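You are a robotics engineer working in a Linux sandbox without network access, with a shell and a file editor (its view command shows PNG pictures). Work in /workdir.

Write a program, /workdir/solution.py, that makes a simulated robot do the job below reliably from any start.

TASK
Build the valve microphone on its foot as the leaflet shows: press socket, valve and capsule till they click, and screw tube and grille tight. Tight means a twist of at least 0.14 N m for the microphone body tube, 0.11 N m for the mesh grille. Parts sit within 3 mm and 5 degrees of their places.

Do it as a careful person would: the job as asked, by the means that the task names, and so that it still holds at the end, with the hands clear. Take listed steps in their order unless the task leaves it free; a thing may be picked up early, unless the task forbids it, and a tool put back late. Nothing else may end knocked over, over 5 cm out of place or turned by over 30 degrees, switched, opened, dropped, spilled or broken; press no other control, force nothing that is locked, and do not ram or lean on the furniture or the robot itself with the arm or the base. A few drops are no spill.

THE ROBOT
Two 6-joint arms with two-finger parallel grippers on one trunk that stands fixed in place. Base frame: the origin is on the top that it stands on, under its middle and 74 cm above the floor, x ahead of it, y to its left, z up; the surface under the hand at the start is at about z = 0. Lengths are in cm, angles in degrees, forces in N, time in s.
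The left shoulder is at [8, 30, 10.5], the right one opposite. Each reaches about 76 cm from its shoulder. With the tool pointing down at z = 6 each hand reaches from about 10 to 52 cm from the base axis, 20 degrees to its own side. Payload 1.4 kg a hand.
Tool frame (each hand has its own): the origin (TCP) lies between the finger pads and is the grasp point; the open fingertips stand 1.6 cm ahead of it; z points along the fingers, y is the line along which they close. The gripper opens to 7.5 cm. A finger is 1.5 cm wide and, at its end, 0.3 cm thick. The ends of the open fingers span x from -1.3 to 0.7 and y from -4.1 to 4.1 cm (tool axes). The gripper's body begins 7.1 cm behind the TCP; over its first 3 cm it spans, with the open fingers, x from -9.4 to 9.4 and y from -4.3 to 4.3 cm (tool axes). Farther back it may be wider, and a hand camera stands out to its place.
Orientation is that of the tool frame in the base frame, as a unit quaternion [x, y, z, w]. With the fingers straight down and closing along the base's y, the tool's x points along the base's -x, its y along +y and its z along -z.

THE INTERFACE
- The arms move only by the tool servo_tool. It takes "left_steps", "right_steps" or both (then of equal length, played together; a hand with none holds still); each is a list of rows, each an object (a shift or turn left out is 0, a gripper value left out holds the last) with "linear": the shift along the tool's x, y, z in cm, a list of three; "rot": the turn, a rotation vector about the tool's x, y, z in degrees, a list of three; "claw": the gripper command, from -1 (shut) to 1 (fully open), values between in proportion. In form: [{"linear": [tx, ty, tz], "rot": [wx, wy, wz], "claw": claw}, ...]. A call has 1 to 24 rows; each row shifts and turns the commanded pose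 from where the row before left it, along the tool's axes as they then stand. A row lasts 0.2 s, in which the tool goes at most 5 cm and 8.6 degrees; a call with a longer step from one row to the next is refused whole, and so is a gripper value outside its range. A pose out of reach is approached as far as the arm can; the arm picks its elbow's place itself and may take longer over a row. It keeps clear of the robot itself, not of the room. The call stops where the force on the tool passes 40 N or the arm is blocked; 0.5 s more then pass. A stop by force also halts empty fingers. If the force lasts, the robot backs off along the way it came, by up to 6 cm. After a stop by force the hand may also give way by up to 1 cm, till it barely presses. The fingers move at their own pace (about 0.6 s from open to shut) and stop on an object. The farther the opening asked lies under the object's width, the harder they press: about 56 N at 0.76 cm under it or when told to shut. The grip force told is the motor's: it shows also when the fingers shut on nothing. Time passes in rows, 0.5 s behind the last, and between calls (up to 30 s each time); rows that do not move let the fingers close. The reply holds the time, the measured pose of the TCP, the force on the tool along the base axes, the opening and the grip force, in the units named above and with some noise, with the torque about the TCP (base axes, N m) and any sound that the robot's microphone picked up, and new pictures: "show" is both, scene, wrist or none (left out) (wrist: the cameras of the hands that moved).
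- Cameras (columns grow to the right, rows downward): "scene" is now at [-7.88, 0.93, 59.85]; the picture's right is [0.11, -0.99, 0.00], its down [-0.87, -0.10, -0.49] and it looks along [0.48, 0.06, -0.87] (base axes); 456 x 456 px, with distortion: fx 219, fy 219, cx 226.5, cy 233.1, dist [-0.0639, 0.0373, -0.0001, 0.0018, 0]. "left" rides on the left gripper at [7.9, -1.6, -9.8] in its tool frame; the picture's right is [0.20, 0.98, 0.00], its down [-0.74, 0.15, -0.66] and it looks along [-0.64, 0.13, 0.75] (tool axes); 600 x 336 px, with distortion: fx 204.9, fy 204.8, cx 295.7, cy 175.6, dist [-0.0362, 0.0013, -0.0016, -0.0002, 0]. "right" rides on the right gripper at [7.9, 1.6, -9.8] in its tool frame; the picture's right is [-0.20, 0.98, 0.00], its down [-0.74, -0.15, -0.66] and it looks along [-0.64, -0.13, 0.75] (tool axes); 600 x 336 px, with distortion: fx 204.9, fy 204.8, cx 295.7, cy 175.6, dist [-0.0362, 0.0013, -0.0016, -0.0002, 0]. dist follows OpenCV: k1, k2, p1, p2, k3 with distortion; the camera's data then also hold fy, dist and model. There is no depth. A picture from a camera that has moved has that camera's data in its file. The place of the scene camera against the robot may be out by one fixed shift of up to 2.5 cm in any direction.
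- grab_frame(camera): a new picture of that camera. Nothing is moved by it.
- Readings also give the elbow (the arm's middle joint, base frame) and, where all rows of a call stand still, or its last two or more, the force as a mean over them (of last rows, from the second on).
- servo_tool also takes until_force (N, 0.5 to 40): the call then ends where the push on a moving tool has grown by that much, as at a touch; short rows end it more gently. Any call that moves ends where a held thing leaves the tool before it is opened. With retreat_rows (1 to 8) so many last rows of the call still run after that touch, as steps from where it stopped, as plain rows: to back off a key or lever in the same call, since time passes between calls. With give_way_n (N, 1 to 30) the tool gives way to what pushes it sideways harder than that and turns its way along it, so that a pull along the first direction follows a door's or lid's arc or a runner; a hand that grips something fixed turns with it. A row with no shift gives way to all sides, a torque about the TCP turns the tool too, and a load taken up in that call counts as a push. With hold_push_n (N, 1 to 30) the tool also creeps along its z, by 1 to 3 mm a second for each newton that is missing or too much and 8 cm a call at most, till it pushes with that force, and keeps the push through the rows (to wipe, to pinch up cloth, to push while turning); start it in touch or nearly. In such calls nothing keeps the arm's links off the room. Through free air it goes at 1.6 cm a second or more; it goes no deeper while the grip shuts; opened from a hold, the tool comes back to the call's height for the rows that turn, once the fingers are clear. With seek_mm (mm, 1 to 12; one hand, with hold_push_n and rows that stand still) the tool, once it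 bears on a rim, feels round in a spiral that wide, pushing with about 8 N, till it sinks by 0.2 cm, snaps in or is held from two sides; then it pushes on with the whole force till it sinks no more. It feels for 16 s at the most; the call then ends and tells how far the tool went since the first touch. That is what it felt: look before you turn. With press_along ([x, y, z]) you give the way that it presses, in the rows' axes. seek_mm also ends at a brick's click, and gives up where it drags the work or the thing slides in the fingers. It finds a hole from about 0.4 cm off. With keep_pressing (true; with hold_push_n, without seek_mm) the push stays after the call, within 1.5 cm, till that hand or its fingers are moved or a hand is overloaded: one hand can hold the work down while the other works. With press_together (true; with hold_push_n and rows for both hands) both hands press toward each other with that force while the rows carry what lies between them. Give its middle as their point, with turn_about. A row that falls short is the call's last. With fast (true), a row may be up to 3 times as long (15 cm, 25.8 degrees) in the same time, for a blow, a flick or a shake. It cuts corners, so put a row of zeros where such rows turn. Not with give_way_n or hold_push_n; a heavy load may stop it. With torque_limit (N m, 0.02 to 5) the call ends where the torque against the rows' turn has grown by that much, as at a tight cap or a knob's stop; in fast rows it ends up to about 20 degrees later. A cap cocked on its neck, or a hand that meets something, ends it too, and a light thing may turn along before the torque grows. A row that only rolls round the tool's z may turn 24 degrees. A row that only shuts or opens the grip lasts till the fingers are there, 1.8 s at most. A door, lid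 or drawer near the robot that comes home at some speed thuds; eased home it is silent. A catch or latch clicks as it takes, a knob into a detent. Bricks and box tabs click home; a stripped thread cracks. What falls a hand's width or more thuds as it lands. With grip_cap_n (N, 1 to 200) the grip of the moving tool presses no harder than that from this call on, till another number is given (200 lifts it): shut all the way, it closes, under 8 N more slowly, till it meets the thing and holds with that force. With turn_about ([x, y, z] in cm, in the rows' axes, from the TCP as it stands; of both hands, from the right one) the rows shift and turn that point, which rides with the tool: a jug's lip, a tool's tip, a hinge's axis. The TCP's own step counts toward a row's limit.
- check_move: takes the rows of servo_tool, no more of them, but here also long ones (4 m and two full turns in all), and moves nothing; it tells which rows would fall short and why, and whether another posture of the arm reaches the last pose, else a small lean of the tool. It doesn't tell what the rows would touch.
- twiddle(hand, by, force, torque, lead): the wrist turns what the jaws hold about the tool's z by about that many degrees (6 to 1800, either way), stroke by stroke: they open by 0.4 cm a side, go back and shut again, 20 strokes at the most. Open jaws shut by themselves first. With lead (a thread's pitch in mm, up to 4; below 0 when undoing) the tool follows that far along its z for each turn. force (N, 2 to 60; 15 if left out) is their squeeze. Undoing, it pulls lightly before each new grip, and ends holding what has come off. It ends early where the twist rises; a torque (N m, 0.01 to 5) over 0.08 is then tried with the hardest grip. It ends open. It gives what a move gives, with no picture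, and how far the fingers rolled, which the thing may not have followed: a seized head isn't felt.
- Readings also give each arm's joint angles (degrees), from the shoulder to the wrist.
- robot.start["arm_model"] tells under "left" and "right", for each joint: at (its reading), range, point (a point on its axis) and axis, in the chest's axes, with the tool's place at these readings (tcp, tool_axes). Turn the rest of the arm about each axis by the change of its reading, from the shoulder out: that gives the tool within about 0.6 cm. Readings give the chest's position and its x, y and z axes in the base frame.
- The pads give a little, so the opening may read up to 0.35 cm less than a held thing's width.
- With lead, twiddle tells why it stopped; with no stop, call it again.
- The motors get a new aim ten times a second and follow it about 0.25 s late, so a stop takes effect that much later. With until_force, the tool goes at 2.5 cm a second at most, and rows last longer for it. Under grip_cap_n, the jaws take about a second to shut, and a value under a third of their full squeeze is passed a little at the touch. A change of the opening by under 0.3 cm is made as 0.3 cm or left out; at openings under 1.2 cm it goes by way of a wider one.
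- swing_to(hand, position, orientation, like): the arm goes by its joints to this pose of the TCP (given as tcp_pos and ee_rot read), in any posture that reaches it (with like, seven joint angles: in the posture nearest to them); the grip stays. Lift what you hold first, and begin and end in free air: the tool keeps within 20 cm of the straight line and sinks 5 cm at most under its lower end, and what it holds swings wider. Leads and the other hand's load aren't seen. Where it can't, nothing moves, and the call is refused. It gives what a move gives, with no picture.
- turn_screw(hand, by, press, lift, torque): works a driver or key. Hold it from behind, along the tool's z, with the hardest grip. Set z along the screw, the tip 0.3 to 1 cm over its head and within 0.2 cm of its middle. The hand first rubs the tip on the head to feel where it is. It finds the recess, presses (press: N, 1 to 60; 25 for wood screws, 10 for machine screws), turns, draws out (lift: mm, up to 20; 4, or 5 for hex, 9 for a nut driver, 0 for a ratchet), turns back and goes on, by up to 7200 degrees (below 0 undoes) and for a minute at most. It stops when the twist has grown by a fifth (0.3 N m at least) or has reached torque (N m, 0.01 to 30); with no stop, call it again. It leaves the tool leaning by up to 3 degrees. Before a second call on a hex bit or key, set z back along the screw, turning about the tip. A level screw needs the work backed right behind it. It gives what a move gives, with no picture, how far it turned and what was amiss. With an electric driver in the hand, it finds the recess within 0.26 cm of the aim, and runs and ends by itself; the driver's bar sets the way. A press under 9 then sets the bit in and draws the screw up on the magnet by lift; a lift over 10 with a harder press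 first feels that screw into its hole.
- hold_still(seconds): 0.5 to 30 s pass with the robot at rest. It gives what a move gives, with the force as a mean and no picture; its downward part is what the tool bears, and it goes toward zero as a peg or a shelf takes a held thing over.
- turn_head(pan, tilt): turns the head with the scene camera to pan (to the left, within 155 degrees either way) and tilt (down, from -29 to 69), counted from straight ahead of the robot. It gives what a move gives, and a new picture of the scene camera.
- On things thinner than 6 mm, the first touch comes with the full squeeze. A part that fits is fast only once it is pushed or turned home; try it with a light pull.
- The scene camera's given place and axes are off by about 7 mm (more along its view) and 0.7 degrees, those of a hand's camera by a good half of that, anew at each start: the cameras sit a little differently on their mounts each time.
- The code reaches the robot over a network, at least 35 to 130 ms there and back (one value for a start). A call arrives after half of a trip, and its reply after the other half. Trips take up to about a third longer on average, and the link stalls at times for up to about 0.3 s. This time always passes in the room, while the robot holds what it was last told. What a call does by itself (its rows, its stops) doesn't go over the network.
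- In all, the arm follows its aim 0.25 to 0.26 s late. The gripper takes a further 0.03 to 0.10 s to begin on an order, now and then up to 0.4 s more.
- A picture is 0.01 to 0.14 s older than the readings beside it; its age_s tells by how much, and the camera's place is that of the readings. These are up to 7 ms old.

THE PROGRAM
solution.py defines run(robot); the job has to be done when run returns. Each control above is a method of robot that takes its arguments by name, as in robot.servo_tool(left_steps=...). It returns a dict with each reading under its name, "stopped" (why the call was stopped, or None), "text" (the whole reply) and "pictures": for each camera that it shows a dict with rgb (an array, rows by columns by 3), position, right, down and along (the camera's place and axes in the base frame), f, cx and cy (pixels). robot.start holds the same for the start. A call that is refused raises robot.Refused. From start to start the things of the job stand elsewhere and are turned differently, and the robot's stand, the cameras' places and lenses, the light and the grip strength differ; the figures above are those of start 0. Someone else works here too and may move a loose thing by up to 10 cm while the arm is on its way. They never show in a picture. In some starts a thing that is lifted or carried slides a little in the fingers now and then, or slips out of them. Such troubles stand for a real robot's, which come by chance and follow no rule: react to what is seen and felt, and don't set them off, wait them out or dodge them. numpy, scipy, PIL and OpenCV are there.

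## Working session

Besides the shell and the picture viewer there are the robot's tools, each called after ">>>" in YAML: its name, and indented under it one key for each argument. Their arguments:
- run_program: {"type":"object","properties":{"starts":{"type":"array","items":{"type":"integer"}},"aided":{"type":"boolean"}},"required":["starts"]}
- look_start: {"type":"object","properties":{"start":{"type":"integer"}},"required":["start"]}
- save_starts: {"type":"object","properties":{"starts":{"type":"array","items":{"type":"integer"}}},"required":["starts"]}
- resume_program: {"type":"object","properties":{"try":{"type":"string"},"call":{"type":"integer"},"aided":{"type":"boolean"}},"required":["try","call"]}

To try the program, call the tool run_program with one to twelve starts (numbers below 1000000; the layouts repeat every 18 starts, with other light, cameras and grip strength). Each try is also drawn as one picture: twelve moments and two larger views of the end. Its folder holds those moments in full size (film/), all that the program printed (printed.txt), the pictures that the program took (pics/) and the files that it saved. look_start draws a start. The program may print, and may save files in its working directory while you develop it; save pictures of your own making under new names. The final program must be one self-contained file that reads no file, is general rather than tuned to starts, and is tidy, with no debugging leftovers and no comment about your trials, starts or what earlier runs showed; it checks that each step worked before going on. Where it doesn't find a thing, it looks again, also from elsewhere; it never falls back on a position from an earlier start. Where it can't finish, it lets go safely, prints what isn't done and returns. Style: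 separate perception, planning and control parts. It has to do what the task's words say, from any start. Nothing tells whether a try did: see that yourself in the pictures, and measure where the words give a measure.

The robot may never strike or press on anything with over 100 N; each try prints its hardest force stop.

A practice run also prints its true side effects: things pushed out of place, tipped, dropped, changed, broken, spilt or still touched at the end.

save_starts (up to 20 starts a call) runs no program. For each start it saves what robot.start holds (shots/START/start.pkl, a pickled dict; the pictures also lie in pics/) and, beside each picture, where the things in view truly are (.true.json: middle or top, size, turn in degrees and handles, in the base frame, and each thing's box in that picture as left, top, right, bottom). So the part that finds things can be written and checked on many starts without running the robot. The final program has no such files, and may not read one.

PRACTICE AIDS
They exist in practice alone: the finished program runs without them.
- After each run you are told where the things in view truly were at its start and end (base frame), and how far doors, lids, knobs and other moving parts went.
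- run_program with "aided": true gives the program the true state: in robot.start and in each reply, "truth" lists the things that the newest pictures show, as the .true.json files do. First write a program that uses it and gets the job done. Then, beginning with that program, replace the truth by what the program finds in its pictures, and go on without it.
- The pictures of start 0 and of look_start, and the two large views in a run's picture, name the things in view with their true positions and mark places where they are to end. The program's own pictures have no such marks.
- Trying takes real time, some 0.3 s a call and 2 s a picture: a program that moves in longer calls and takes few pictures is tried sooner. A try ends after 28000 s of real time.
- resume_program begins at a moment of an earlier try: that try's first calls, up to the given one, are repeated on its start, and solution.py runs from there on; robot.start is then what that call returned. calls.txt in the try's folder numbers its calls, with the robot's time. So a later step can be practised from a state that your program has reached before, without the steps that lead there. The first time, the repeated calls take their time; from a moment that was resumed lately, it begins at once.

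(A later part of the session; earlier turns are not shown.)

```bash
cd /workdir; ls dev dev/src; wc -l dev/src/*.py
```

```text
dev:
ba.py
ba2.py
ba3.py
ba4.py
build.sh
c1.py
c2.py
c3.py
c4.py
c5.py
cache
dm.py
ex1.py
ex2.py
ex3.py
ex4.py
ex5.py
ex_base.py
fake.py
fing.npy
fing.py
k1.py
k2.py
k3.py
k4.py
k5.py
k6.py
k7.py
kin.pkl
kin.py
lib.py
mk.py
mont.py
old
paint.pkl
par.json
plot.py
seed.py
src
t1.py
t10.py
t11.py
t12.py
t2.py
t3.py
t4.py
t5.py
t6.py
t7.py
t8.py
t9.py
tr.py
v1.py
vis0.py
x_1.py
x_2.py
x_3.py
x_survey.py
zdev.py

dev/src:
a0_head.py
a_geom.py
b_solid.py
b_things.py
b_things2.py
c_view.py
c_view2.py
d_arm.py
e_find.py
e_scene.py
f_plan.py
f_plan2.py
g_hand.py
h_job.py
   12 dev/src/a0_head.py
  113 dev/src/a_geom.py
  148 dev/src/b_solid.py
   50 dev/src/b_things.py
   14 dev/src/b_things2.py
  261 dev/src/c_view.py
  119 dev/src/c_view2.py
  114 dev/src/d_arm.py
  156 dev/src/e_find.py
  275 dev/src/e_scene.py
   97 dev/src/f_plan.py
  141 dev/src/f_plan2.py
  210 dev/src/g_hand.py
   84 dev/src/h_job.py
 1794 total
```

```bash
cd /workdir/dev/src; cat a0_head.py a_geom.py b_solid.py b_things.py b_things2.py
```

```text
"""Builds the valve microphone on its foot."""

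import collections
import copy
import itertools

import cv2
import numpy as np
from scipy import ndimage
from scipy.spatial import ConvexHull
from scipy.spatial.transform import Rotation

# ======================================================================================================
# Geometry: poses are 4 x 4 matrices, lengths are in cm and angles in degrees
# ======================================================================================================

X, Y, Z = np.eye(3)
DOWN = np.diag([-1.0, 1.0, -1.0])


def unit(v):
    v = np.asarray(v, float)
    return v / np.maximum(np.linalg.norm(v, axis=-1, keepdims=True), 1e-12)


def norm(v):
    return np.linalg.norm(v, axis=-1)


def rot(vector):
    """The rotation matrix of a rotation vector."""
    return Rotation.from_rotvec(np.asarray(vector, float), degrees=True).as_matrix()


def rotvec(matrix):
    return Rotation.from_matrix(matrix).as_rotvec(degrees=True)


def nearest_rotation(matrix):
    u, _, vt = np.linalg.svd(matrix)
    return u @ vt


def pose(position=(0, 0, 0), rotation=None):
    out = np.eye(4)
    out[:3, 3] = position
    if rotation is not None:
        out[:3, :3] = rotation
    return out


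def inv(T):
    return pose(-T[:3, :3].T @ T[:3, 3], T[:3, :3].T)


def apply(T, points):
    return np.asarray(points, float) @ T[:3, :3].T + T[:3, 3]


def carried(poses, points):
    """The points as each of the poses carries them."""
    return points @ poses[:, :3, :3].transpose(0, 2, 1) + poses[:, None, :3, 3]


def shifted(T, shift):
    return pose(T[:3, 3] + shift, T[:3, :3])


def nudged(T, twist):
    """T shifted by twist[:3] and turned about its own origin by twist[3:], both along the outer axes."""
    return pose(T[:3, 3] + twist[:3], rot(twist[3:]) @ T[:3, :3])


def difference(T, reference):
    """The twist that nudges the reference into T."""
    return np.r_[T[:3, 3] - reference[:3, 3], rotvec(T[:3, :3] @ reference[:3, :3].T)]


def turned_about(T, point, vector):
    R = rot(vector)
    return pose(point + R @ (T[:3, 3] - point), R @ T[:3, :3])


def angle_between(a, b):
    return float(np.degrees(np.arccos(np.clip(unit(a) @ unit(b), -1, 1))))


def turn_between(a, b):
    """The smallest rotation vector that takes direction a to direction b."""
    axis = np.cross(a, b)
    if norm(axis) < 1e-9:
        axis = np.cross(a, X if abs(a[0]) < 0.9 else Y)
    return unit(axis) * angle_between(a, b)


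def along(position, axis):
    """A pose whose z is the given axis."""
    return pose(position, rot(turn_between(Z, unit(axis))))


def heading(angle):
    return np.array([np.cos(np.radians(angle)), np.sin(np.radians(angle)), 0.0])


def bearing(v):
    return float(np.degrees(np.arctan2(v[1], v[0])))


def cross_matrix(a):
    return np.array([[0, -a[2], a[1]], [a[2], 0, -a[0]], [-a[1], a[0], 0.0]])


def cylinder_distance(points, base, axis, radius, length):
    """Signed distance from a solid cylinder."""
    offset = points - base
    height = offset @ axis
    radial = np.sqrt(np.maximum((offset * offset).sum(-1) - height * height, 0)) - radius
    axial = np.abs(height - length / 2) - length / 2
    return np.hypot(np.maximum(radial, 0), np.maximum(axial, 0)) + np.minimum(np.maximum(radial, axial), 0)


def box_distance(points, T, half):
    outside = np.abs((points - T[:3, 3]) @ T[:3, :3]) - half
    return norm(np.maximum(outside, 0)) + np.minimum(outside.max(-1), 0)

# ======================================================================================================
# Shapes
# ======================================================================================================


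class Solid:
    """A turned part. Its outline runs from the axis at the bottom, round the outside, to the axis at the top.

    A row holds a corner's radius and height, how plainly that corner shows as an edge, and the paint from there on.
    """

    def __init__(self, *outline, inside=None):
        self.inside = inside
        self.corners = np.array([row[:2] for row in outline], float)
        self.plain = np.array([row[2] for row in outline], float)
        self.paints = [row[3] for row in outline[:-1]]
        self.colours = sorted(set(self.paints) - {None})
        self.runs = np.diff(self.corners, axis=0)
        self.normals = unit(self.runs[:, ::-1] * [1, -1])
        self.sides = np.vstack([self.normals[:1], self.normals, self.normals[-1:]])
        self.radius, self.length = self.corners.max(0)
        self.bulk = []
        for (r0, low), (r1, high) in zip(self.corners, self.corners[1:]):
            if high > low and self.bulk and 0 <= self.bulk[-1][0] - max(r0, r1) < 0.3:
                self.bulk[-1][2] = high
            elif high > low:
                self.bulk.append([max(r0, r1), low, high])

    @staticmethod
    def _spun(flat, angles):
        return np.column_stack([flat[:, 0] * np.cos(angles), flat[:, 0] * np.sin(angles), flat[:, 1]])

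    def _counts(self, spacing):
        return np.ceil(2 * np.pi * self.corners[:, 0] / spacing).astype(int)

    def _along_outline(self, spacing):
        counts = np.ceil(norm(self.runs) / spacing).astype(int)
        index = np.repeat(np.arange(len(counts)), counts)
        share = np.concatenate([(np.arange(n) + 0.5) / n for n in counts])
        return index, self.corners[index] + share[:, None] * self.runs[index], (norm(self.runs) / counts)[index]

    def edges(self, eye, spacing):
        """Points, tangents and weights of the creases and outlines seen from the eye, in own axes."""
        index = np.repeat(np.arange(len(self.corners)), self._counts(spacing))
        angles = np.concatenate([np.arange(n) * 2 * np.pi / max(n, 1) for n in self._counts(spacing)])
        creases = self._spun(self.corners[index], angles)
        facing = [(self._spun(self.sides[index + k], angles) * (eye - creases)).sum(1) for k in (0, 1)]
        plain = np.where(facing[0] * facing[1] < 0, 1.0, self.plain[index])
        index, angles, creases, plain = (a[plain > 0] for a in (index, angles, creases, plain))
        crease_normals = self._spun(unit(self.sides[index] + self.sides[index + 1]), angles)
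        crease_tangents = np.column_stack([-np.sin(angles), np.cos(angles), 0 * angles])
        run, flat, lengths = self._along_outline(spacing)
        normal = self.normals[run]
        with np.errstate(divide="ignore", invalid="ignore"):
            cosine = ((flat - [0, eye[2]]) * normal).sum(1) / (normal[:, 0] * norm(eye[:2]))
        grazed = np.tile(np.flatnonzero((np.abs(cosine) < 1) & (normal[:, 0] > 0)), 2)
        turn = np.arctan2(eye[1], eye[0]) + np.arccos(cosine[grazed]) * np.repeat([1, -1], len(grazed) // 2)
        limbs, limb_normals = self._spun(flat[grazed], turn), self._spun(normal[grazed], turn)
        points, normals = np.vstack([creases, limbs]), np.vstack([crease_normals, limb_normals])
        tangents = np.vstack([crease_tangents, unit(np.cross(limb_normals, limbs - eye))])
        weights = np.r_[plain, lengths[grazed] / spacing]
        seen = ~self.hides(points + 0.02 * normals, eye)
        found = points[seen], tangents[seen], weights[seen]
        if self.inside:
            return tuple(np.concatenate(pair) for pair in zip(found, self.inside.edges(eye, 1.5 * spacing)))
        return found

    def cast(self, origins, directions):
        """How far along each ray the surface is first met, and on which run of the outline."""
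        across, up = self.normals.T
        p, d = origins[..., None], directions[..., None]
        level = (self.corners[:-1] * self.normals).sum(1) - up * p[..., 2, :]
        a = across ** 2 * (d[..., 0, :] ** 2 + d[..., 1, :] ** 2) - (up * d[..., 2, :]) ** 2
        b = across ** 2 * (p[..., 0, :] * d[..., 0, :] + p[..., 1, :] * d[..., 1, :]) + up * d[..., 2, :] * level
        c = across ** 2 * (p[..., 0, :] ** 2 + p[..., 1, :] ** 2) - level ** 2
        square = b * b - a * c
        a = np.where(np.abs(a) < 1e-12, 1e-12, a)
        nearest = np.full(square.shape, np.inf)
        for sign in (1, -1):
            t = (-b + sign * np.sqrt(np.maximum(square, 0))) / a
            r = np.hypot(p[..., 0, :] + t * d[..., 0, :], p[..., 1, :] + t * d[..., 1, :]) - self.corners[:-1, 0]
            z = p[..., 2, :] + t * d[..., 2, :] - self.corners[:-1, 1]
            share = (r * self.runs[:, 0] + z * self.runs[:, 1]) / (self.runs ** 2).sum(1)
            met = (t > 0) & (share >= 0) & (share <= 1) & (np.abs(r * across + z * up) < 1e-3)
            nearest = np.where(met, np.minimum(nearest, t), nearest)
        return nearest.min(-1), nearest.argmin(-1)

    def hides(self, points, eye):
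        """Which of the points this solid hides from the eye, all in its own axes."""
        towards, middle = unit(eye - points), Z * self.length / 2
        near = norm(np.cross(middle - points, towards)) < np.hypot(self.radius, self.length / 2)
        hidden = np.zeros(len(points), bool)
        hidden[near] = self.cast(points[near], towards[near])[0] < norm(eye - points[near])
        return hidden

    def skin(self, spacing):
        """Points spread over the surface: the points, their normals, their runs and the area that each stands for."""
        run, flat, lengths = self._along_outline(spacing)
        counts = np.ceil(2 * np.pi * flat[:, 0] / spacing).astype(int)
        index = np.repeat(np.arange(len(run)), counts)
        angles = np.concatenate([(np.arange(n) + k % 2 / 2) * 2 * np.pi / n for k, n in enumerate(counts)])
        areas = (2 * np.pi * flat[:, 0] * lengths / counts)[index]
        return self._spun(flat[index], angles), self._spun(self.normals[run[index]], angles), run[index], areas

    def closed(self):
        """The painted outside alone, its open ends covered."""
        rows = [(*corner, 0, paint) for corner, paint in zip(self.corners, self.paints) if paint]
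        last = self.corners[self.paints.index(rows[0][3]) + len(rows)]
        rows = [(0, rows[0][1], 0, rows[0][3])] * bool(rows[0][0]) + rows + [(*last, 0, rows[-1][3])] * bool(last[0])
        return Solid(*rows, (0, last[1], 0, None))


class Convex:
    """The convex hull of some points."""

    def __init__(self, points):
        self.planes = np.unique(ConvexHull(points).equations.round(6), axis=0)

    def _heights(self, points):
        return points @ self.planes[:, :3].T + self.planes[:, 3]

    def distance(self, points):
        return self._heights(points).max(-1)

    def hides(self, points, eye, margin=0.12):
        start, end = self._heights(eye) - margin, self._heights(points) - margin
        crossing = start / np.where(start == end, 1e-9, start - end)
        enter = np.where(start > 0, np.where(end < 0, crossing, np.inf), 0).max(-1)
        return enter < np.where((start <= 0) & (end > 0), crossing, 1).min(-1)


class Balls:
    def __init__(self, middles, radii):
        self.middles, self.radii = middles, radii

    def distance(self, points):
        squares = (points ** 2).sum(-1)[..., None] - 2 * points @ self.middles.T + (self.middles ** 2).sum(-1)
        return (np.sqrt(np.maximum(squares, 0)) - self.radii).min(-1)

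    def hides(self, points, eye):
        middles = self.middles - eye
        reach = np.clip(unit(points - eye) @ middles.T, 0, norm(points - eye)[:, None])
        gaps = (middles ** 2).sum(1) - 2 * reach * (unit(points - eye) @ middles.T) + reach ** 2
        return (gaps < self.radii ** 2).any(1)


def box(low, high):
    return Convex(np.array(list(itertools.product(*zip(low, high))), float))
BOARD_TOP = 1.1
BOARD_HALF = np.array([12.5, 33.0, 0])
FELT_HALF = np.array([12.16, 32.69, 0])
RING_PLACE = np.array([-4.97, 13.02, BOARD_TOP])
TABLE_HALF = np.array([31.0, 57.0])

# In the board's frame: the lettering on the felt, and the spaces left to the leaflet, to other things and to the parts.
LETTERING = box([-12.2, -8.5, 0], [-10.2, 8.5, 1.2])
LEAFLET = Convex([(x, y, z) for y in (-27, 33) for x, z in ((13.2, 0), (22.8, 27), (60, 27), (60, 0))])
BESIDE_BOARD = box([-13, 34.5, 0], [25, 70, 9])
KIT_SPACE = box([-19, -35, 0], [14, 35, 12])

RING = Solid((1.0, 0, 0.5, "white"), (1.41, 0, 0.8, "white"), (1.41, 0.5, 1, "white"), (1.0, 0.5, 1, "white"),
             (1.0, 0, 0, None))
SOLIDS = {
    "foot": Solid((0, 0, 0, "iron"), (5.74, 0, 0.6, "iron"), (5.74, 1.12, 0.6, "iron"), (2.33, 1.8, 0.3, "steel"),
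                  (2.33, 2.84, 0.5, "steel"), (1.95, 2.84, 0.7, "brass"), (1.95, 4.08, 1, "brass"),
                  (1.43, 4.08, 1, "brass"), (1.43, 3.05, 0.7, "steel"), (0, 3.05, 0, None)),
    "transformer": Solid((0, 0, 0, "can"), (1.28, 0, 0.5, "can"), (1.28, 0.77, 1, "red"), (1.28, 1.97, 1, "can"),
                         (1.28, 2.63, 0.6, "can"), (1.2, 2.79, 0.8, "can"), (0, 2.79, 0, None)),
    "socket": Solid((0, 0, 0, "white"), (1.75, 0, 1, "white"), (1.75, 1.11, 0.6, "white"), (1.3, 1.2, 0.4, "white"),
                    (1.3, 1.76, 1, "white"), (0.85, 1.76, 1, "white"), (0.85, 1.1, 0.3, "white"), (0, 1.1, 0, None)),
    "valve": Solid((0, 0.65, 0, "black"), (1.0, 0.65, 1, "glass"), (1.0, 4.15, 0, "glass"), (0.95, 4.3, 0.5, "mirror"),
                   (0.8, 4.6, 0, "mirror"), (0.3, 4.87, 0, "mirror"), (0, 4.9, 0, None),
                   inside=Solid((0, 1.13, 0, None), (0.97, 1.13, 0.7, None), (0.59, 1.14, 0.5, None),
                                (0.59, 3.8, 0, None), (0.97, 3.81, 0.7, None), (0, 3.82, 0, None))),
    "tube": Solid((1.37, 9.3, 0, None), (2.18, 9.3, 0, None), (2.18, 0, 0.7, "satin"), (2.35, 0, 1, "satin"),
                  (2.35, 1.21, 1, "band"), (2.35, 1.69, 1, "satin"), (2.35, 9.54, 1, "brass"), (1.97, 9.54, 0.6, "brass"),
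                  (1.97, 10.28, 0.8, "brass"), (1.37, 10.28, 1, "brass"), (1.37, 9.3, 0, None)),
    "capsule": Solid((0, 0, 0, "black"), (1.25, 0, 1, "black"), (1.25, 0.87, 0, "brass"), (1.62, 0.87, 1, "brass"),
                     (1.62, 2.12, 0.7, "brass"), (1.56, 2.22, 0.3, "brass"), (1.25, 2.22, 1, "brass"),
                     (0, 2.22, 0, None)),
    "grille": Solid((0, 0, 0, "steel"), (2.34, 0, 0.5, "steel"), (2.33, 1.2, 0.5, "steel"), (2.31, 3.6, 0.6, "steel"),
                    (2.22, 4.0, 0, "steel"), (1.87, 4.45, 0, "steel"), (1.44, 4.68, 0, "steel"), (0, 4.73, 0, None)),
    "foam": Solid((0, 0, 0, "orange"), (2.88, 0, 1, "orange"), (2.88, 4.27, 0, "orange"), (2.26, 5.08, 0, "orange"),
                  (1.47, 5.43, 0, "orange"), (0, 5.5, 0, None)),
}

# A finger in the tool's axes, y counted outward from its pad: its outline as the hand's camera sees it, and its bulk.
FINGER_OUTLINE = np.array([(0.67, 2.41, -5.29), (0.73, 2.1, -4.61), (0.72, 0.69, -1.18), (0.7, 0.44, 0.3),
                           (0.68, 0.24, 1.53), (0.66, 0, 1.59), (-0.41, 0, 1.65), (-1.21, 0, 0.8), (-1.86, 0, 0),
                           (-2.53, 0, -1), (-3.23, 0, -2), (-4.06, 0, -3.2)])
FINGER_POINTS = np.array([(x, y, z) for z, back, thick in (
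    (1.6, -0.5, 0.3), (0.8, -1.25, 0.4), (0, -1.9, 0.5), (-1.2, -2.8, 0.75), (-2.2, -3.6, 1.15), (-3.2, -4.6, 1.55),
    (-4.4, -6.6, 2.1), (-5.4, -9.0, 2.45), (-7.2, -9.4, 2.5))
    for x in np.linspace(back, 0.7, int((0.7 - back) / 1.7) + 2) for y in (0, thick)])
HAND_BALLS = np.array([(x, y, -8.3, 1.4) for x in (-8, -5.6, -3.2, -0.7) for y in (-3, 0, 3)]
                      + [(-4.4, 0, z, 3.1) for z in (-10.5, -13, -15.5, -18)]
                      + [(-8, 0, -11, 1.6), (1, 0, -12, 1.0), (3.5, 0, -12, 1.0), (6, 0, -11.8, 1.2)])
CAMERA_BALL = np.array([8.5, -1.6, -10.5, 2.2])
# How the parts go on, in the leaflet's order. Heights are those of a part's underside over the foot's.
#   mouths: where it meets what is built, the last being the narrowest; rest: where its own weight takes it;
#   seat: where it is home; hold: where on its axis it is held when it stands and when it lies;
#   width, grip: the fingers' opening and force on it; press: the most force for its click; twist: when it is tight.
Fit = collections.namedtuple("Fit", "mouths rest seat hold width grip press twist")
FITS = {
    "transformer": Fit((4.08,), 3.17, 3.17, (2.15, 1.9), 2.56, 30, 0, 0),
    "socket": Fit((5.97,), 5.9, 5.24, (1.15, 0.7), 3.5, 50, 26, 0),
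    "valve": Fit((7.0,), 6.7, 6.4, (3.2, 2.8), 2.05, 38, 28, 0),
    "tube": Fit((11.7, 7.0, 4.08), 3.79, 3.14, (7.5, 5.8), 4.66, 45, 0, 0.14),
    "capsule": Fit((13.42,), 12.8, 12.7, (1.85, 1.5), 3.26, 200, 32, 0),
    "grille": Fit((14.95, 13.45), 13.35, 12.73, (2.4, 2.2), 4.66, 40, 0, 0.11),
    "foam": Fit((17.45,), 13.8, 13.8, (3.5, 3.0), 5.76, 0, 0, 0),
}
```

```bash
cd /workdir/dev/src; cat c_view.py c_view2.py
```

```text
# ======================================================================================================
# Perception: fitting known shapes to the edges in pictures
# ======================================================================================================

FIXED = np.zeros((6, 0))


class Guess:
    """A pose in its parent's frame that may be off. Each column of the spread is a twist of one standard deviation."""

    def __init__(self, local, spread=FIXED, parent=None):
        self.start, self.local, self.spread, self.parent = local, local, spread, parent
        self.steps, self.doubt = np.zeros(spread.shape[1]), np.eye(spread.shape[1])

    @property
    def T(self):
        return self.parent.T @ self.local if self.parent else self.local

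    @property
    def covariance(self):
        return self.spread @ self.doubt @ self.spread.T

    def chain(self):
        return [self] + (self.parent.chain() if self.parent else [])

    def twists(self):
        return np.kron(np.eye(2), self.parent.T[:3, :3]) @ self.spread if self.parent else self.spread

    def move_to(self, steps):
        self.steps, self.local = steps, nudged(self.start, self.spread @ steps)


def root_of(covariance):
    values, vectors = np.linalg.eigh(covariance)
    return (vectors * np.sqrt(np.maximum(values, 0)))[:, values > 1e-10]


class View:
    """A picture, its lens, and where its camera was."""

    def __init__(self, picture, guess):
        self.rgb = picture["rgb"]
        self.smooth = cv2.GaussianBlur(self.rgb.astype(np.float32), (0, 0), 0.6)
        self.size = np.array(self.rgb.shape[1::-1])
        self.focal = np.array([picture["f"], picture.get("fy", picture["f"])], float)
        self.centre = np.array([picture["cx"], picture["cy"]], float)
        self.distortion = np.array(picture.get("dist", np.zeros(5)), float)
        self.guess = guess

    @property
    def T(self):
        return self.guess.T

    @property
    def eye(self):
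        return self.T[:3, 3]

    def depth(self, points):
        T = self.T
        return (points - T[:3, 3]) @ T[:3, 2]

    def project(self, points):
        T = self.T
        local = (points - T[:3, 3]) @ T[:3, :3]
        depth = np.maximum(local[..., 2], 1e-3)
        x, y = local[..., 0] / depth, local[..., 1] / depth
        k1, k2, p1, p2, k3 = self.distortion
        square = np.minimum(x * x + y * y, 4.5)
        gain = 1 + square * (k1 + square * (k2 + square * k3))
        bent = [x * gain + 2 * p1 * x * y + p2 * (square + 2 * x * x),
                y * gain + 2 * p2 * x * y + p1 * (square + 2 * y * y)]
        return np.stack(bent, -1) * self.focal + self.centre

    def rays(self, pixels):
        matrix = np.array([[self.focal[0], 0, self.centre[0]], [0, self.focal[1], self.centre[1]], [0, 0, 1]])
        flat = cv2.undistortPointsIter(np.asarray(pixels, float).reshape(-1, 1, 2), matrix, self.distortion,
                                       None, None, (3, 20, 1e-3)).reshape(-1, 2)
        return unit(np.column_stack([flat, np.ones(len(flat))])) @ self.T[:3, :3].T

    def on_plane(self, pixels, height):
        rays = self.rays(pixels)
        return self.eye + rays * ((height - self.eye[2]) / np.minimum(rays[:, 2:], -1e-3))

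    def shows(self, points, border=3):
        pixels = self.project(points)
        return (self.depth(points) > 1) & (pixels > border).all(-1) & (pixels < self.size - 1 - border).all(-1)

    def colours(self, pixels):
        grid = pixels.reshape(len(pixels), -1, 2).astype(np.float32)
        found = cv2.remap(self.smooth, grid, None, cv2.INTER_LINEAR, borderMode=cv2.BORDER_REPLICATE)
        return found.reshape(*pixels.shape[:-1], 3)


def blueness(colours):
    return (colours[..., 2] - colours[..., 0]) / (colours[..., 2] + colours[..., 0] + 10)


def any_step(before, change, after):
    """How plain a step of colour is. A mere change of shade counts less than one of hue."""
    level = (before + after) / 2
    shade = (change * unit(level)).sum(-1)
    return np.sqrt(np.maximum((change * change).sum(-1) - 0.88 * shade ** 2, 0)) / (norm(level) + 30)


def felt_step(before, change, after):
    """How plainly the blue felt gives way to wood."""
    fits = (blueness(before) > blueness(after) + 0.15) & (blueness(before) > -0.05) & (after[..., 0] > before[..., 0])
    return fits * (change[..., 0] - change[..., 2]) / (norm(before + after) / 2 + 30) / 2


class EdgeSearch:
    """The steps of colour found across the edges of one item in one view, up to some pixels to either side."""

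    def __init__(self, view, item, points, tangents, weights, reach):
        self.view, self.item, self.points = view, item, points
        self.pixels = view.project(points)
        forward = unit(view.project(points + 0.02 * tangents) - self.pixels)
        self.normals = forward[:, ::-1] * [-1, 1]
        offsets = np.arange(-reach - 3, reach + 3.1, 0.5)
        lines = self.pixels[:, None] + offsets[:, None] * self.normals[:, None]
        colours = sum(view.colours(lines + k * forward[:, None]) for k in (-1, 0, 1)) / 3
        plain = item.step(colours[:, :-12], colours[:, 7:-5] - colours[:, 5:-7], colours[:, 12:])
        left, middle, right = plain[:, :-2], plain[:, 1:-1], plain[:, 2:]
        peaks = np.where((middle >= left) & (middle > right), middle, 0)
        places = offsets[7:-7] + 0.25 * (left - right) / np.minimum(left - 2 * middle + right, -1e-9)
        best = np.argsort(-peaks, axis=1)[:, :6]
        self.offsets = np.take_along_axis(places, best, 1).clip(-reach, reach)
        excess = np.maximum(np.take_along_axis(peaks, best, 1) - 0.006, 0)
        self.strengths = excess / (excess + 0.025)
        self.weights = weights
        self.slopes = np.stack([((view.project(points + 1e-3 * e) - self.pixels) * self.normals).sum(1) * 1e3
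                                for e in np.eye(3)], 1)

    def jacobian(self, guess):
        twist = np.hstack([self.slopes, np.radians(np.cross(self.points - guess.T[:3, 3], self.slopes))])
        return twist @ guess.twists()

    def matches(self, predicted, blur):
        """For edges expected at these offsets: the offsets of the steps that suit them, and how well they do."""
        suit = self.strengths * np.exp(-0.5 * ((self.offsets - predicted[:, None]) / blur) ** 2)
        total = suit.sum(1)
        return (suit * self.offsets).sum(1) / (total + 1e-9), np.minimum(total, 1)


class Item:
    """A solid at a guessed pose, perhaps squashed."""

    step = staticmethod(any_step)

    def __init__(self, solid, guess, squash=np.eye(4)):
        self.solid, self.guess, self.squash = solid, guess, squash

    @property
    def T(self):
        return self.guess.T @ self.squash

    @property
    def middle(self):
        return apply(self.T, Z * self.solid.length / 2)

    def edges(self, view):
        T = self.T
        spacing = max(norm(self.middle - view.eye), 6) * 3 / view.focal[0]
        points, tangents, weights = self.solid.edges(apply(np.linalg.inv(T), view.eye), spacing)
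        return apply(T, points), tangents @ T[:3, :3].T, weights

    def hides(self, points, eye):
        back = np.linalg.inv(self.T)
        return self.solid.hides(apply(back, points), apply(back, eye))


def search_edges(view, item, blockers, reach):
    points, tangents, weights = item.edges(view)
    seen = view.shows(points)
    for blocker in blockers:
        if blocker is not item and seen.any():
            seen[seen] = ~blocker.hides(points[seen], view.eye)
    return EdgeSearch(view, item, points[seen], tangents[seen], weights[seen], reach) if seen.sum() > 3 else None


def adjust(sightings, reaches):
    """Moves the guessed poses of views and items till the items' edges lie on steps of colour.

    A sighting is a view, an item and the things that may hide it. Returns each item's support: the mean suit of its
    edges, and how much edge there was to judge by.
    """
    guesses = list({id(g): g for view, item, _ in sightings for g in view.guess.chain() + item.guess.chain()}.values())
    ends = np.cumsum([0] + [len(g.steps) for g in guesses])
    slots = {id(g): slice(a, b) for g, a, b in zip(guesses, ends, ends[1:])}
    support = {item: np.zeros(2) for _, item, _ in sightings}
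    for reach in reaches:
        searches = [s for s in (search_edges(*sighting, reach) for sighting in sightings) if s]
        jacobians = []
        for search in searches:
            J = np.zeros((len(search.points), ends[-1]))
            for sign, end in ((1, search.item.guess), (-1, search.view.guess)):
                for guess in end.chain():
                    J[:, slots[id(guess)]] += sign * search.jacobian(guess)
            jacobians.append(J)
        steps, change = np.concatenate([g.steps for g in guesses]), np.zeros(ends[-1])
        for blur in np.geomspace(reach / 2.2, max(reach / 5, 0.6), 5):
            stiffness, pull = np.eye(ends[-1]), -steps
            for search, J in zip(searches, jacobians):
                target, suit = search.matches(J @ change, blur)
                weighted = J.T * (search.weights * suit / (suit + 0.25) / (1 + 1.6 * blur * blur))
                stiffness, pull = stiffness + weighted @ J, pull + weighted @ target
            change = np.linalg.solve(stiffness, pull)
        doubt = np.linalg.inv(stiffness)
        for guess in guesses:
            slot = slots[id(guess)]
            guess.move_to((steps + change)[slot])
            guess.doubt = doubt[slot, slot]
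    for search, J in zip(searches, jacobians):
        support[search.item] += [search.weights @ search.matches(J @ change, 0.7)[1], search.weights.sum()]
    return {item: (total / max(amount, 1), amount) for item, (total, amount) in support.items()}


class Felt:
    """The outline of the kit board's blue top."""

    step = staticmethod(felt_step)

    def __init__(self, guess):
        self.guess = guess
        corners = np.array([[-1, -1, 0], [1, -1, 0], [1, 1, 0], [-1, 1, 0], [-1, -1, 0]]) * FELT_HALF + Z * BOARD_TOP
        sides = [(a, b, int(norm(b - a) / 0.4)) for a, b in zip(corners, corners[1:])]
        self.points = np.vstack([a + (b - a) * (np.arange(n)[:, None] + 0.5) / n for a, b, n in sides])
        self.tangents = np.vstack([np.tile(unit(b - a), (n, 1)) for a, b, n in sides])

    def edges(self, view):
        points, tangents = apply(self.guess.T, self.points), self.tangents @ self.guess.T[:3, :3].T
        lengths = norm(view.project(points + 0.4 * tangents) - view.project(points))
        return points, tangents, np.minimum(lengths / 3, 1.5)


class Fingers:
    """A gripper as its own camera sees it."""

    step = staticmethod(any_step)

    def __init__(self, guess, width):
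        self.guess, self.width = guess, width
        shift = [0, width / 2, 0]
        self.hulls = [Convex((FINGER_POINTS[chosen] + shift) * [1, side, 1]) for side in (1, -1)
                      for chosen in (FINGER_POINTS[:, 2] >= -1.2, FINGER_POINTS[:, 2] <= -1.2)]
        self.hulls.append(box([-9.4, -6.5, -10], [1.0, 6.5, -6.4]))

    def edges(self, view):
        points, tangents = [], []
        for side in (1, -1):
            wire = (FINGER_OUTLINE + [0, self.width / 2, 0]) * [1, side, 1]
            for a, b in zip(wire, wire[1:]):
                count = max(int(norm(b - a) / 0.2), 2)
                points += [a + (b - a) * (k + 0.5) / count for k in range(count)]
                tangents += [unit(b - a)] * count
        T = self.guess.T
        return apply(T, points), np.array(tangents) @ T[:3, :3].T, np.ones(len(points))

    def hides(self, points, eye):
        back = inv(self.guess.T)
        return np.any([hull.hides(apply(back, points), apply(back, eye)) for hull in self.hulls], axis=0)
# ======================================================================================================
# Perception: telling the parts from the ground by colour
# ======================================================================================================

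FELT_COLOUR = np.array([65, 78, 106])

# Each paint is a mix of shades, in a picture balanced on the felt. A shade holds its share, its three tones and their
# standard deviations, all in hundredths.
PAINTS = {
    "felt": [(90, -44, -6, 0, 7, 2, 17), (10, -34, -6, -35, 12, 3, 30)],
    "wood": [(89, 46, 5, 57, 6, 2, 17), (8, 31, 2, 80, 8, 2, 12), (3, 42, 2, 10, 16, 3, 31)],
    "iron": [(86, 5, -3, -34, 5, 2, 24), (14, -14, -6, -75, 12, 2, 41)],
    "steel": [(57, 5, -3, 25, 7, 2, 41), (36, -34, -7, -41, 16, 2, 27), (7, 31, 1, -3, 9, 2, 25)],
    "can": [(70, 1, -2, 26, 7, 2, 36), (18, -22, -11, -44, 15, 5, 25), (12, 7, -29, -58, 15, 7, 22)],
    "brass": [(31, 79, 17, -9, 13, 4, 40), (29, 109, 26, -45, 10, 4, 47), (26, 131, 35, -54, 13, 4, 31),
              (15, 38, 6, -12, 21, 5, 56)],
    "satin": [(47, 68, 14, 19, 7, 2, 27), (20, 51, 7, -11, 12, 4, 25), (16, 17, 5, -54, 18, 4, 23),
              (12, 37, 10, 78, 14, 4, 23), (6, 126, 23, -102, 21, 9, 27)],
    "red": [(59, 51, -49, -65, 16, 7, 22), (41, 86, -64, -76, 12, 5, 22)],
    "band": [(60, 63, -5, -10, 13, 8, 30), (40, 48, -15, -76, 26, 11, 30)],
    "white": [(89, 13, 1, 57, 7, 2, 26), (11, -5, -2, -9, 9, 2, 23)],
    "black": [(74, -1, -4, -63, 17, 3, 29), (26, 65, 8, -58, 25, 6, 29)],
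    "glass": [(78, 2, -1, -8, 8, 2, 23), (22, -14, -3, -18, 9, 2, 21)],
    "mirror": [(75, 1, -5, 0, 14, 4, 29), (25, -37, -6, -31, 13, 2, 19)],
    "orange": [(78, 140, 6, 10, 8, 3, 20), (22, 119, 1, -12, 15, 3, 27)],
    "any": [(100, 30, 0, 0, 70, 25, 80)],
}


def tones_of(colours):
    """How warm, how green and how light the colours are."""
    red, green, blue = np.moveaxis(np.log((colours + 10) / 90), -1, 0)
    return np.array([red - blue, green - (red + blue) / 2, (red + green + blue) / 3], np.float32)


def likelihood(paints, tones):
    total = 0
    for shade in np.array([shade for paint in paints for shade in PAINTS[paint]], np.float32) / 100:
        squares = sum(((tone - mean) / sigma) ** 2 for tone, mean, sigma in zip(tones, shade[1:4], shade[4:]))
        total = total + shade[0] / shade[4:].prod() * np.exp(-0.5 * np.minimum(squares, 60))
    return total / len(paints)


Weights = collections.namedtuple("Weights", "evidence most seen whole")


class Canvas:
    """A view whose camera is settled, and what each of its pixels should show: felt, wood, a known thing or anything."""

    def __init__(self, view, scene):
        self.view, self.layers = copy.copy(view), {}
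        self.view.guess = Guess(view.T)
        pixels = np.stack(np.meshgrid(np.arange(0, view.size[0], 2.0), np.arange(0, view.size[1], 2.0)), -1)
        shape, back = pixels.shape[:2], inv(scene.board)
        self.rays = view.rays(pixels)
        reach = np.minimum((BOARD_TOP - view.eye[2]) / np.minimum(self.rays[:, 2], -1e-3), 150)
        ground = view.eye + self.rays * reach[:, None]
        robot = np.any([blocker.hides(ground, view.eye) for blocker in view.blockers], axis=0)
        self.open = ~ndimage.binary_dilation(robot.reshape(shape))
        on_board = apply(back, ground)
        plain = ~np.any([thing.hides(on_board, apply(back, view.eye)) for thing in (LEAFLET, BESIDE_BOARD)], axis=0)
        plain &= scene.on_table(ground) & (reach < 150)
        beyond = (np.abs(on_board) - FELT_HALF)[:, :2].max(1)
        grounds = {"felt": beyond < 0.4, "wood": beyond > -0.4, "steel": LETTERING.distance(on_board) < 0}
        self.grounds = {paint: (where & plain).reshape(shape) for paint, where in grounds.items()}
        colours = view.smooth[::2, ::2][self.grounds["felt"] & self.open]
        colours = colours[blueness(colours) > 0.05]
        self.gain = FELT_COLOUR / (np.median(colours, axis=0) if len(colours) > 100 else FELT_COLOUR)

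    def add(self, name, item):
        """Puts in a thing whose place is known."""
        back, solid, eye = np.linalg.inv(item.T), item.solid, self.view.eye
        near = np.flatnonzero(norm(np.cross(self.rays, item.middle - eye)) < np.hypot(solid.radius, solid.length / 2))
        depth = np.full(len(self.rays), np.inf)
        depth[near] = solid.cast(np.tile(apply(back, eye), (len(near), 1)), self.rays[near] @ back[:3, :3].T)[0]
        self.layers[name] = Item(solid, Guess(item.guess.T), item.squash), depth.reshape(self.open.shape)

    def blockers(self, name):
        return self.view.blockers + [item for other, (item, _) in self.layers.items() if other != name]

    def evidence(self, name, points, paints):
        """For points of the named part: how much better the paints explain their colours than what else would show
        there, how much that could be at the most, and whether they are in sight."""
        view = self.view
        pixels = view.project(points)
        seen = (view.depth(points) > 1) & ((pixels > 1) & (pixels < view.size - 3)).all(-1)
        column, row = np.rint(pixels[seen] / 2).astype(int).T
        tones = tones_of(view.smooth[tuple(np.rint(pixels[seen]).astype(int).T[::-1])] * self.gain)
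        visible, distances = self.open[row, column], norm(points[seen] - view.eye)
        behind = [([paint], where[row, column]) for paint, where in self.grounds.items()]
        for other, (item, depth) in self.layers.items():
            if other != name:
                visible &= distances < depth[row, column]
                behind.append((item.solid.colours, depth[row, column] < np.inf))
        ground, known = np.zeros(len(row)), np.zeros(len(row), bool)
        for shown, here in behind:
            if here.any():
                ground[here] += likelihood(shown, tones[:, here])
                known |= here
        anything = likelihood(["any"], tones)
        odds = np.log((likelihood(paints, tones) + 0.04 * anything) / (ground + np.where(known, 0.2, 1) * anything))
        most = np.where(known, 3, 1)
        found = np.zeros((3, len(points)))
        found[:, seen] = np.array([odds.clip(-3, most), most, np.ones(len(row))]) * visible
        return found

    def weigh(self, name, poses, spacing):
        """For each pose of the named part, the Weights summed over its face. A near view counts for more."""
        solid = SOLIDS[name].closed()
        points, normals, runs, areas = solid.skin(spacing)
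        placed = carried(poses, points)
        facing = (unit(self.view.eye - placed) * (normals @ poses[:, :3, :3].transpose(0, 2, 1))).sum(-1)
        sums = np.zeros((4, len(poses)))
        for paint in solid.colours:
            which, point = np.nonzero((facing > 0.15) & np.array([own == paint for own in solid.paints])[runs])
            weights = facing[which, point] * areas[point]
            sums += [np.bincount(which, weights * values, len(poses))
                     for values in (*self.evidence(name, placed[which, point], [paint]), 1)]
        return sums * np.minimum(30 / norm(poses[:, :3, 3] - self.view.eye), 2) ** 2
```

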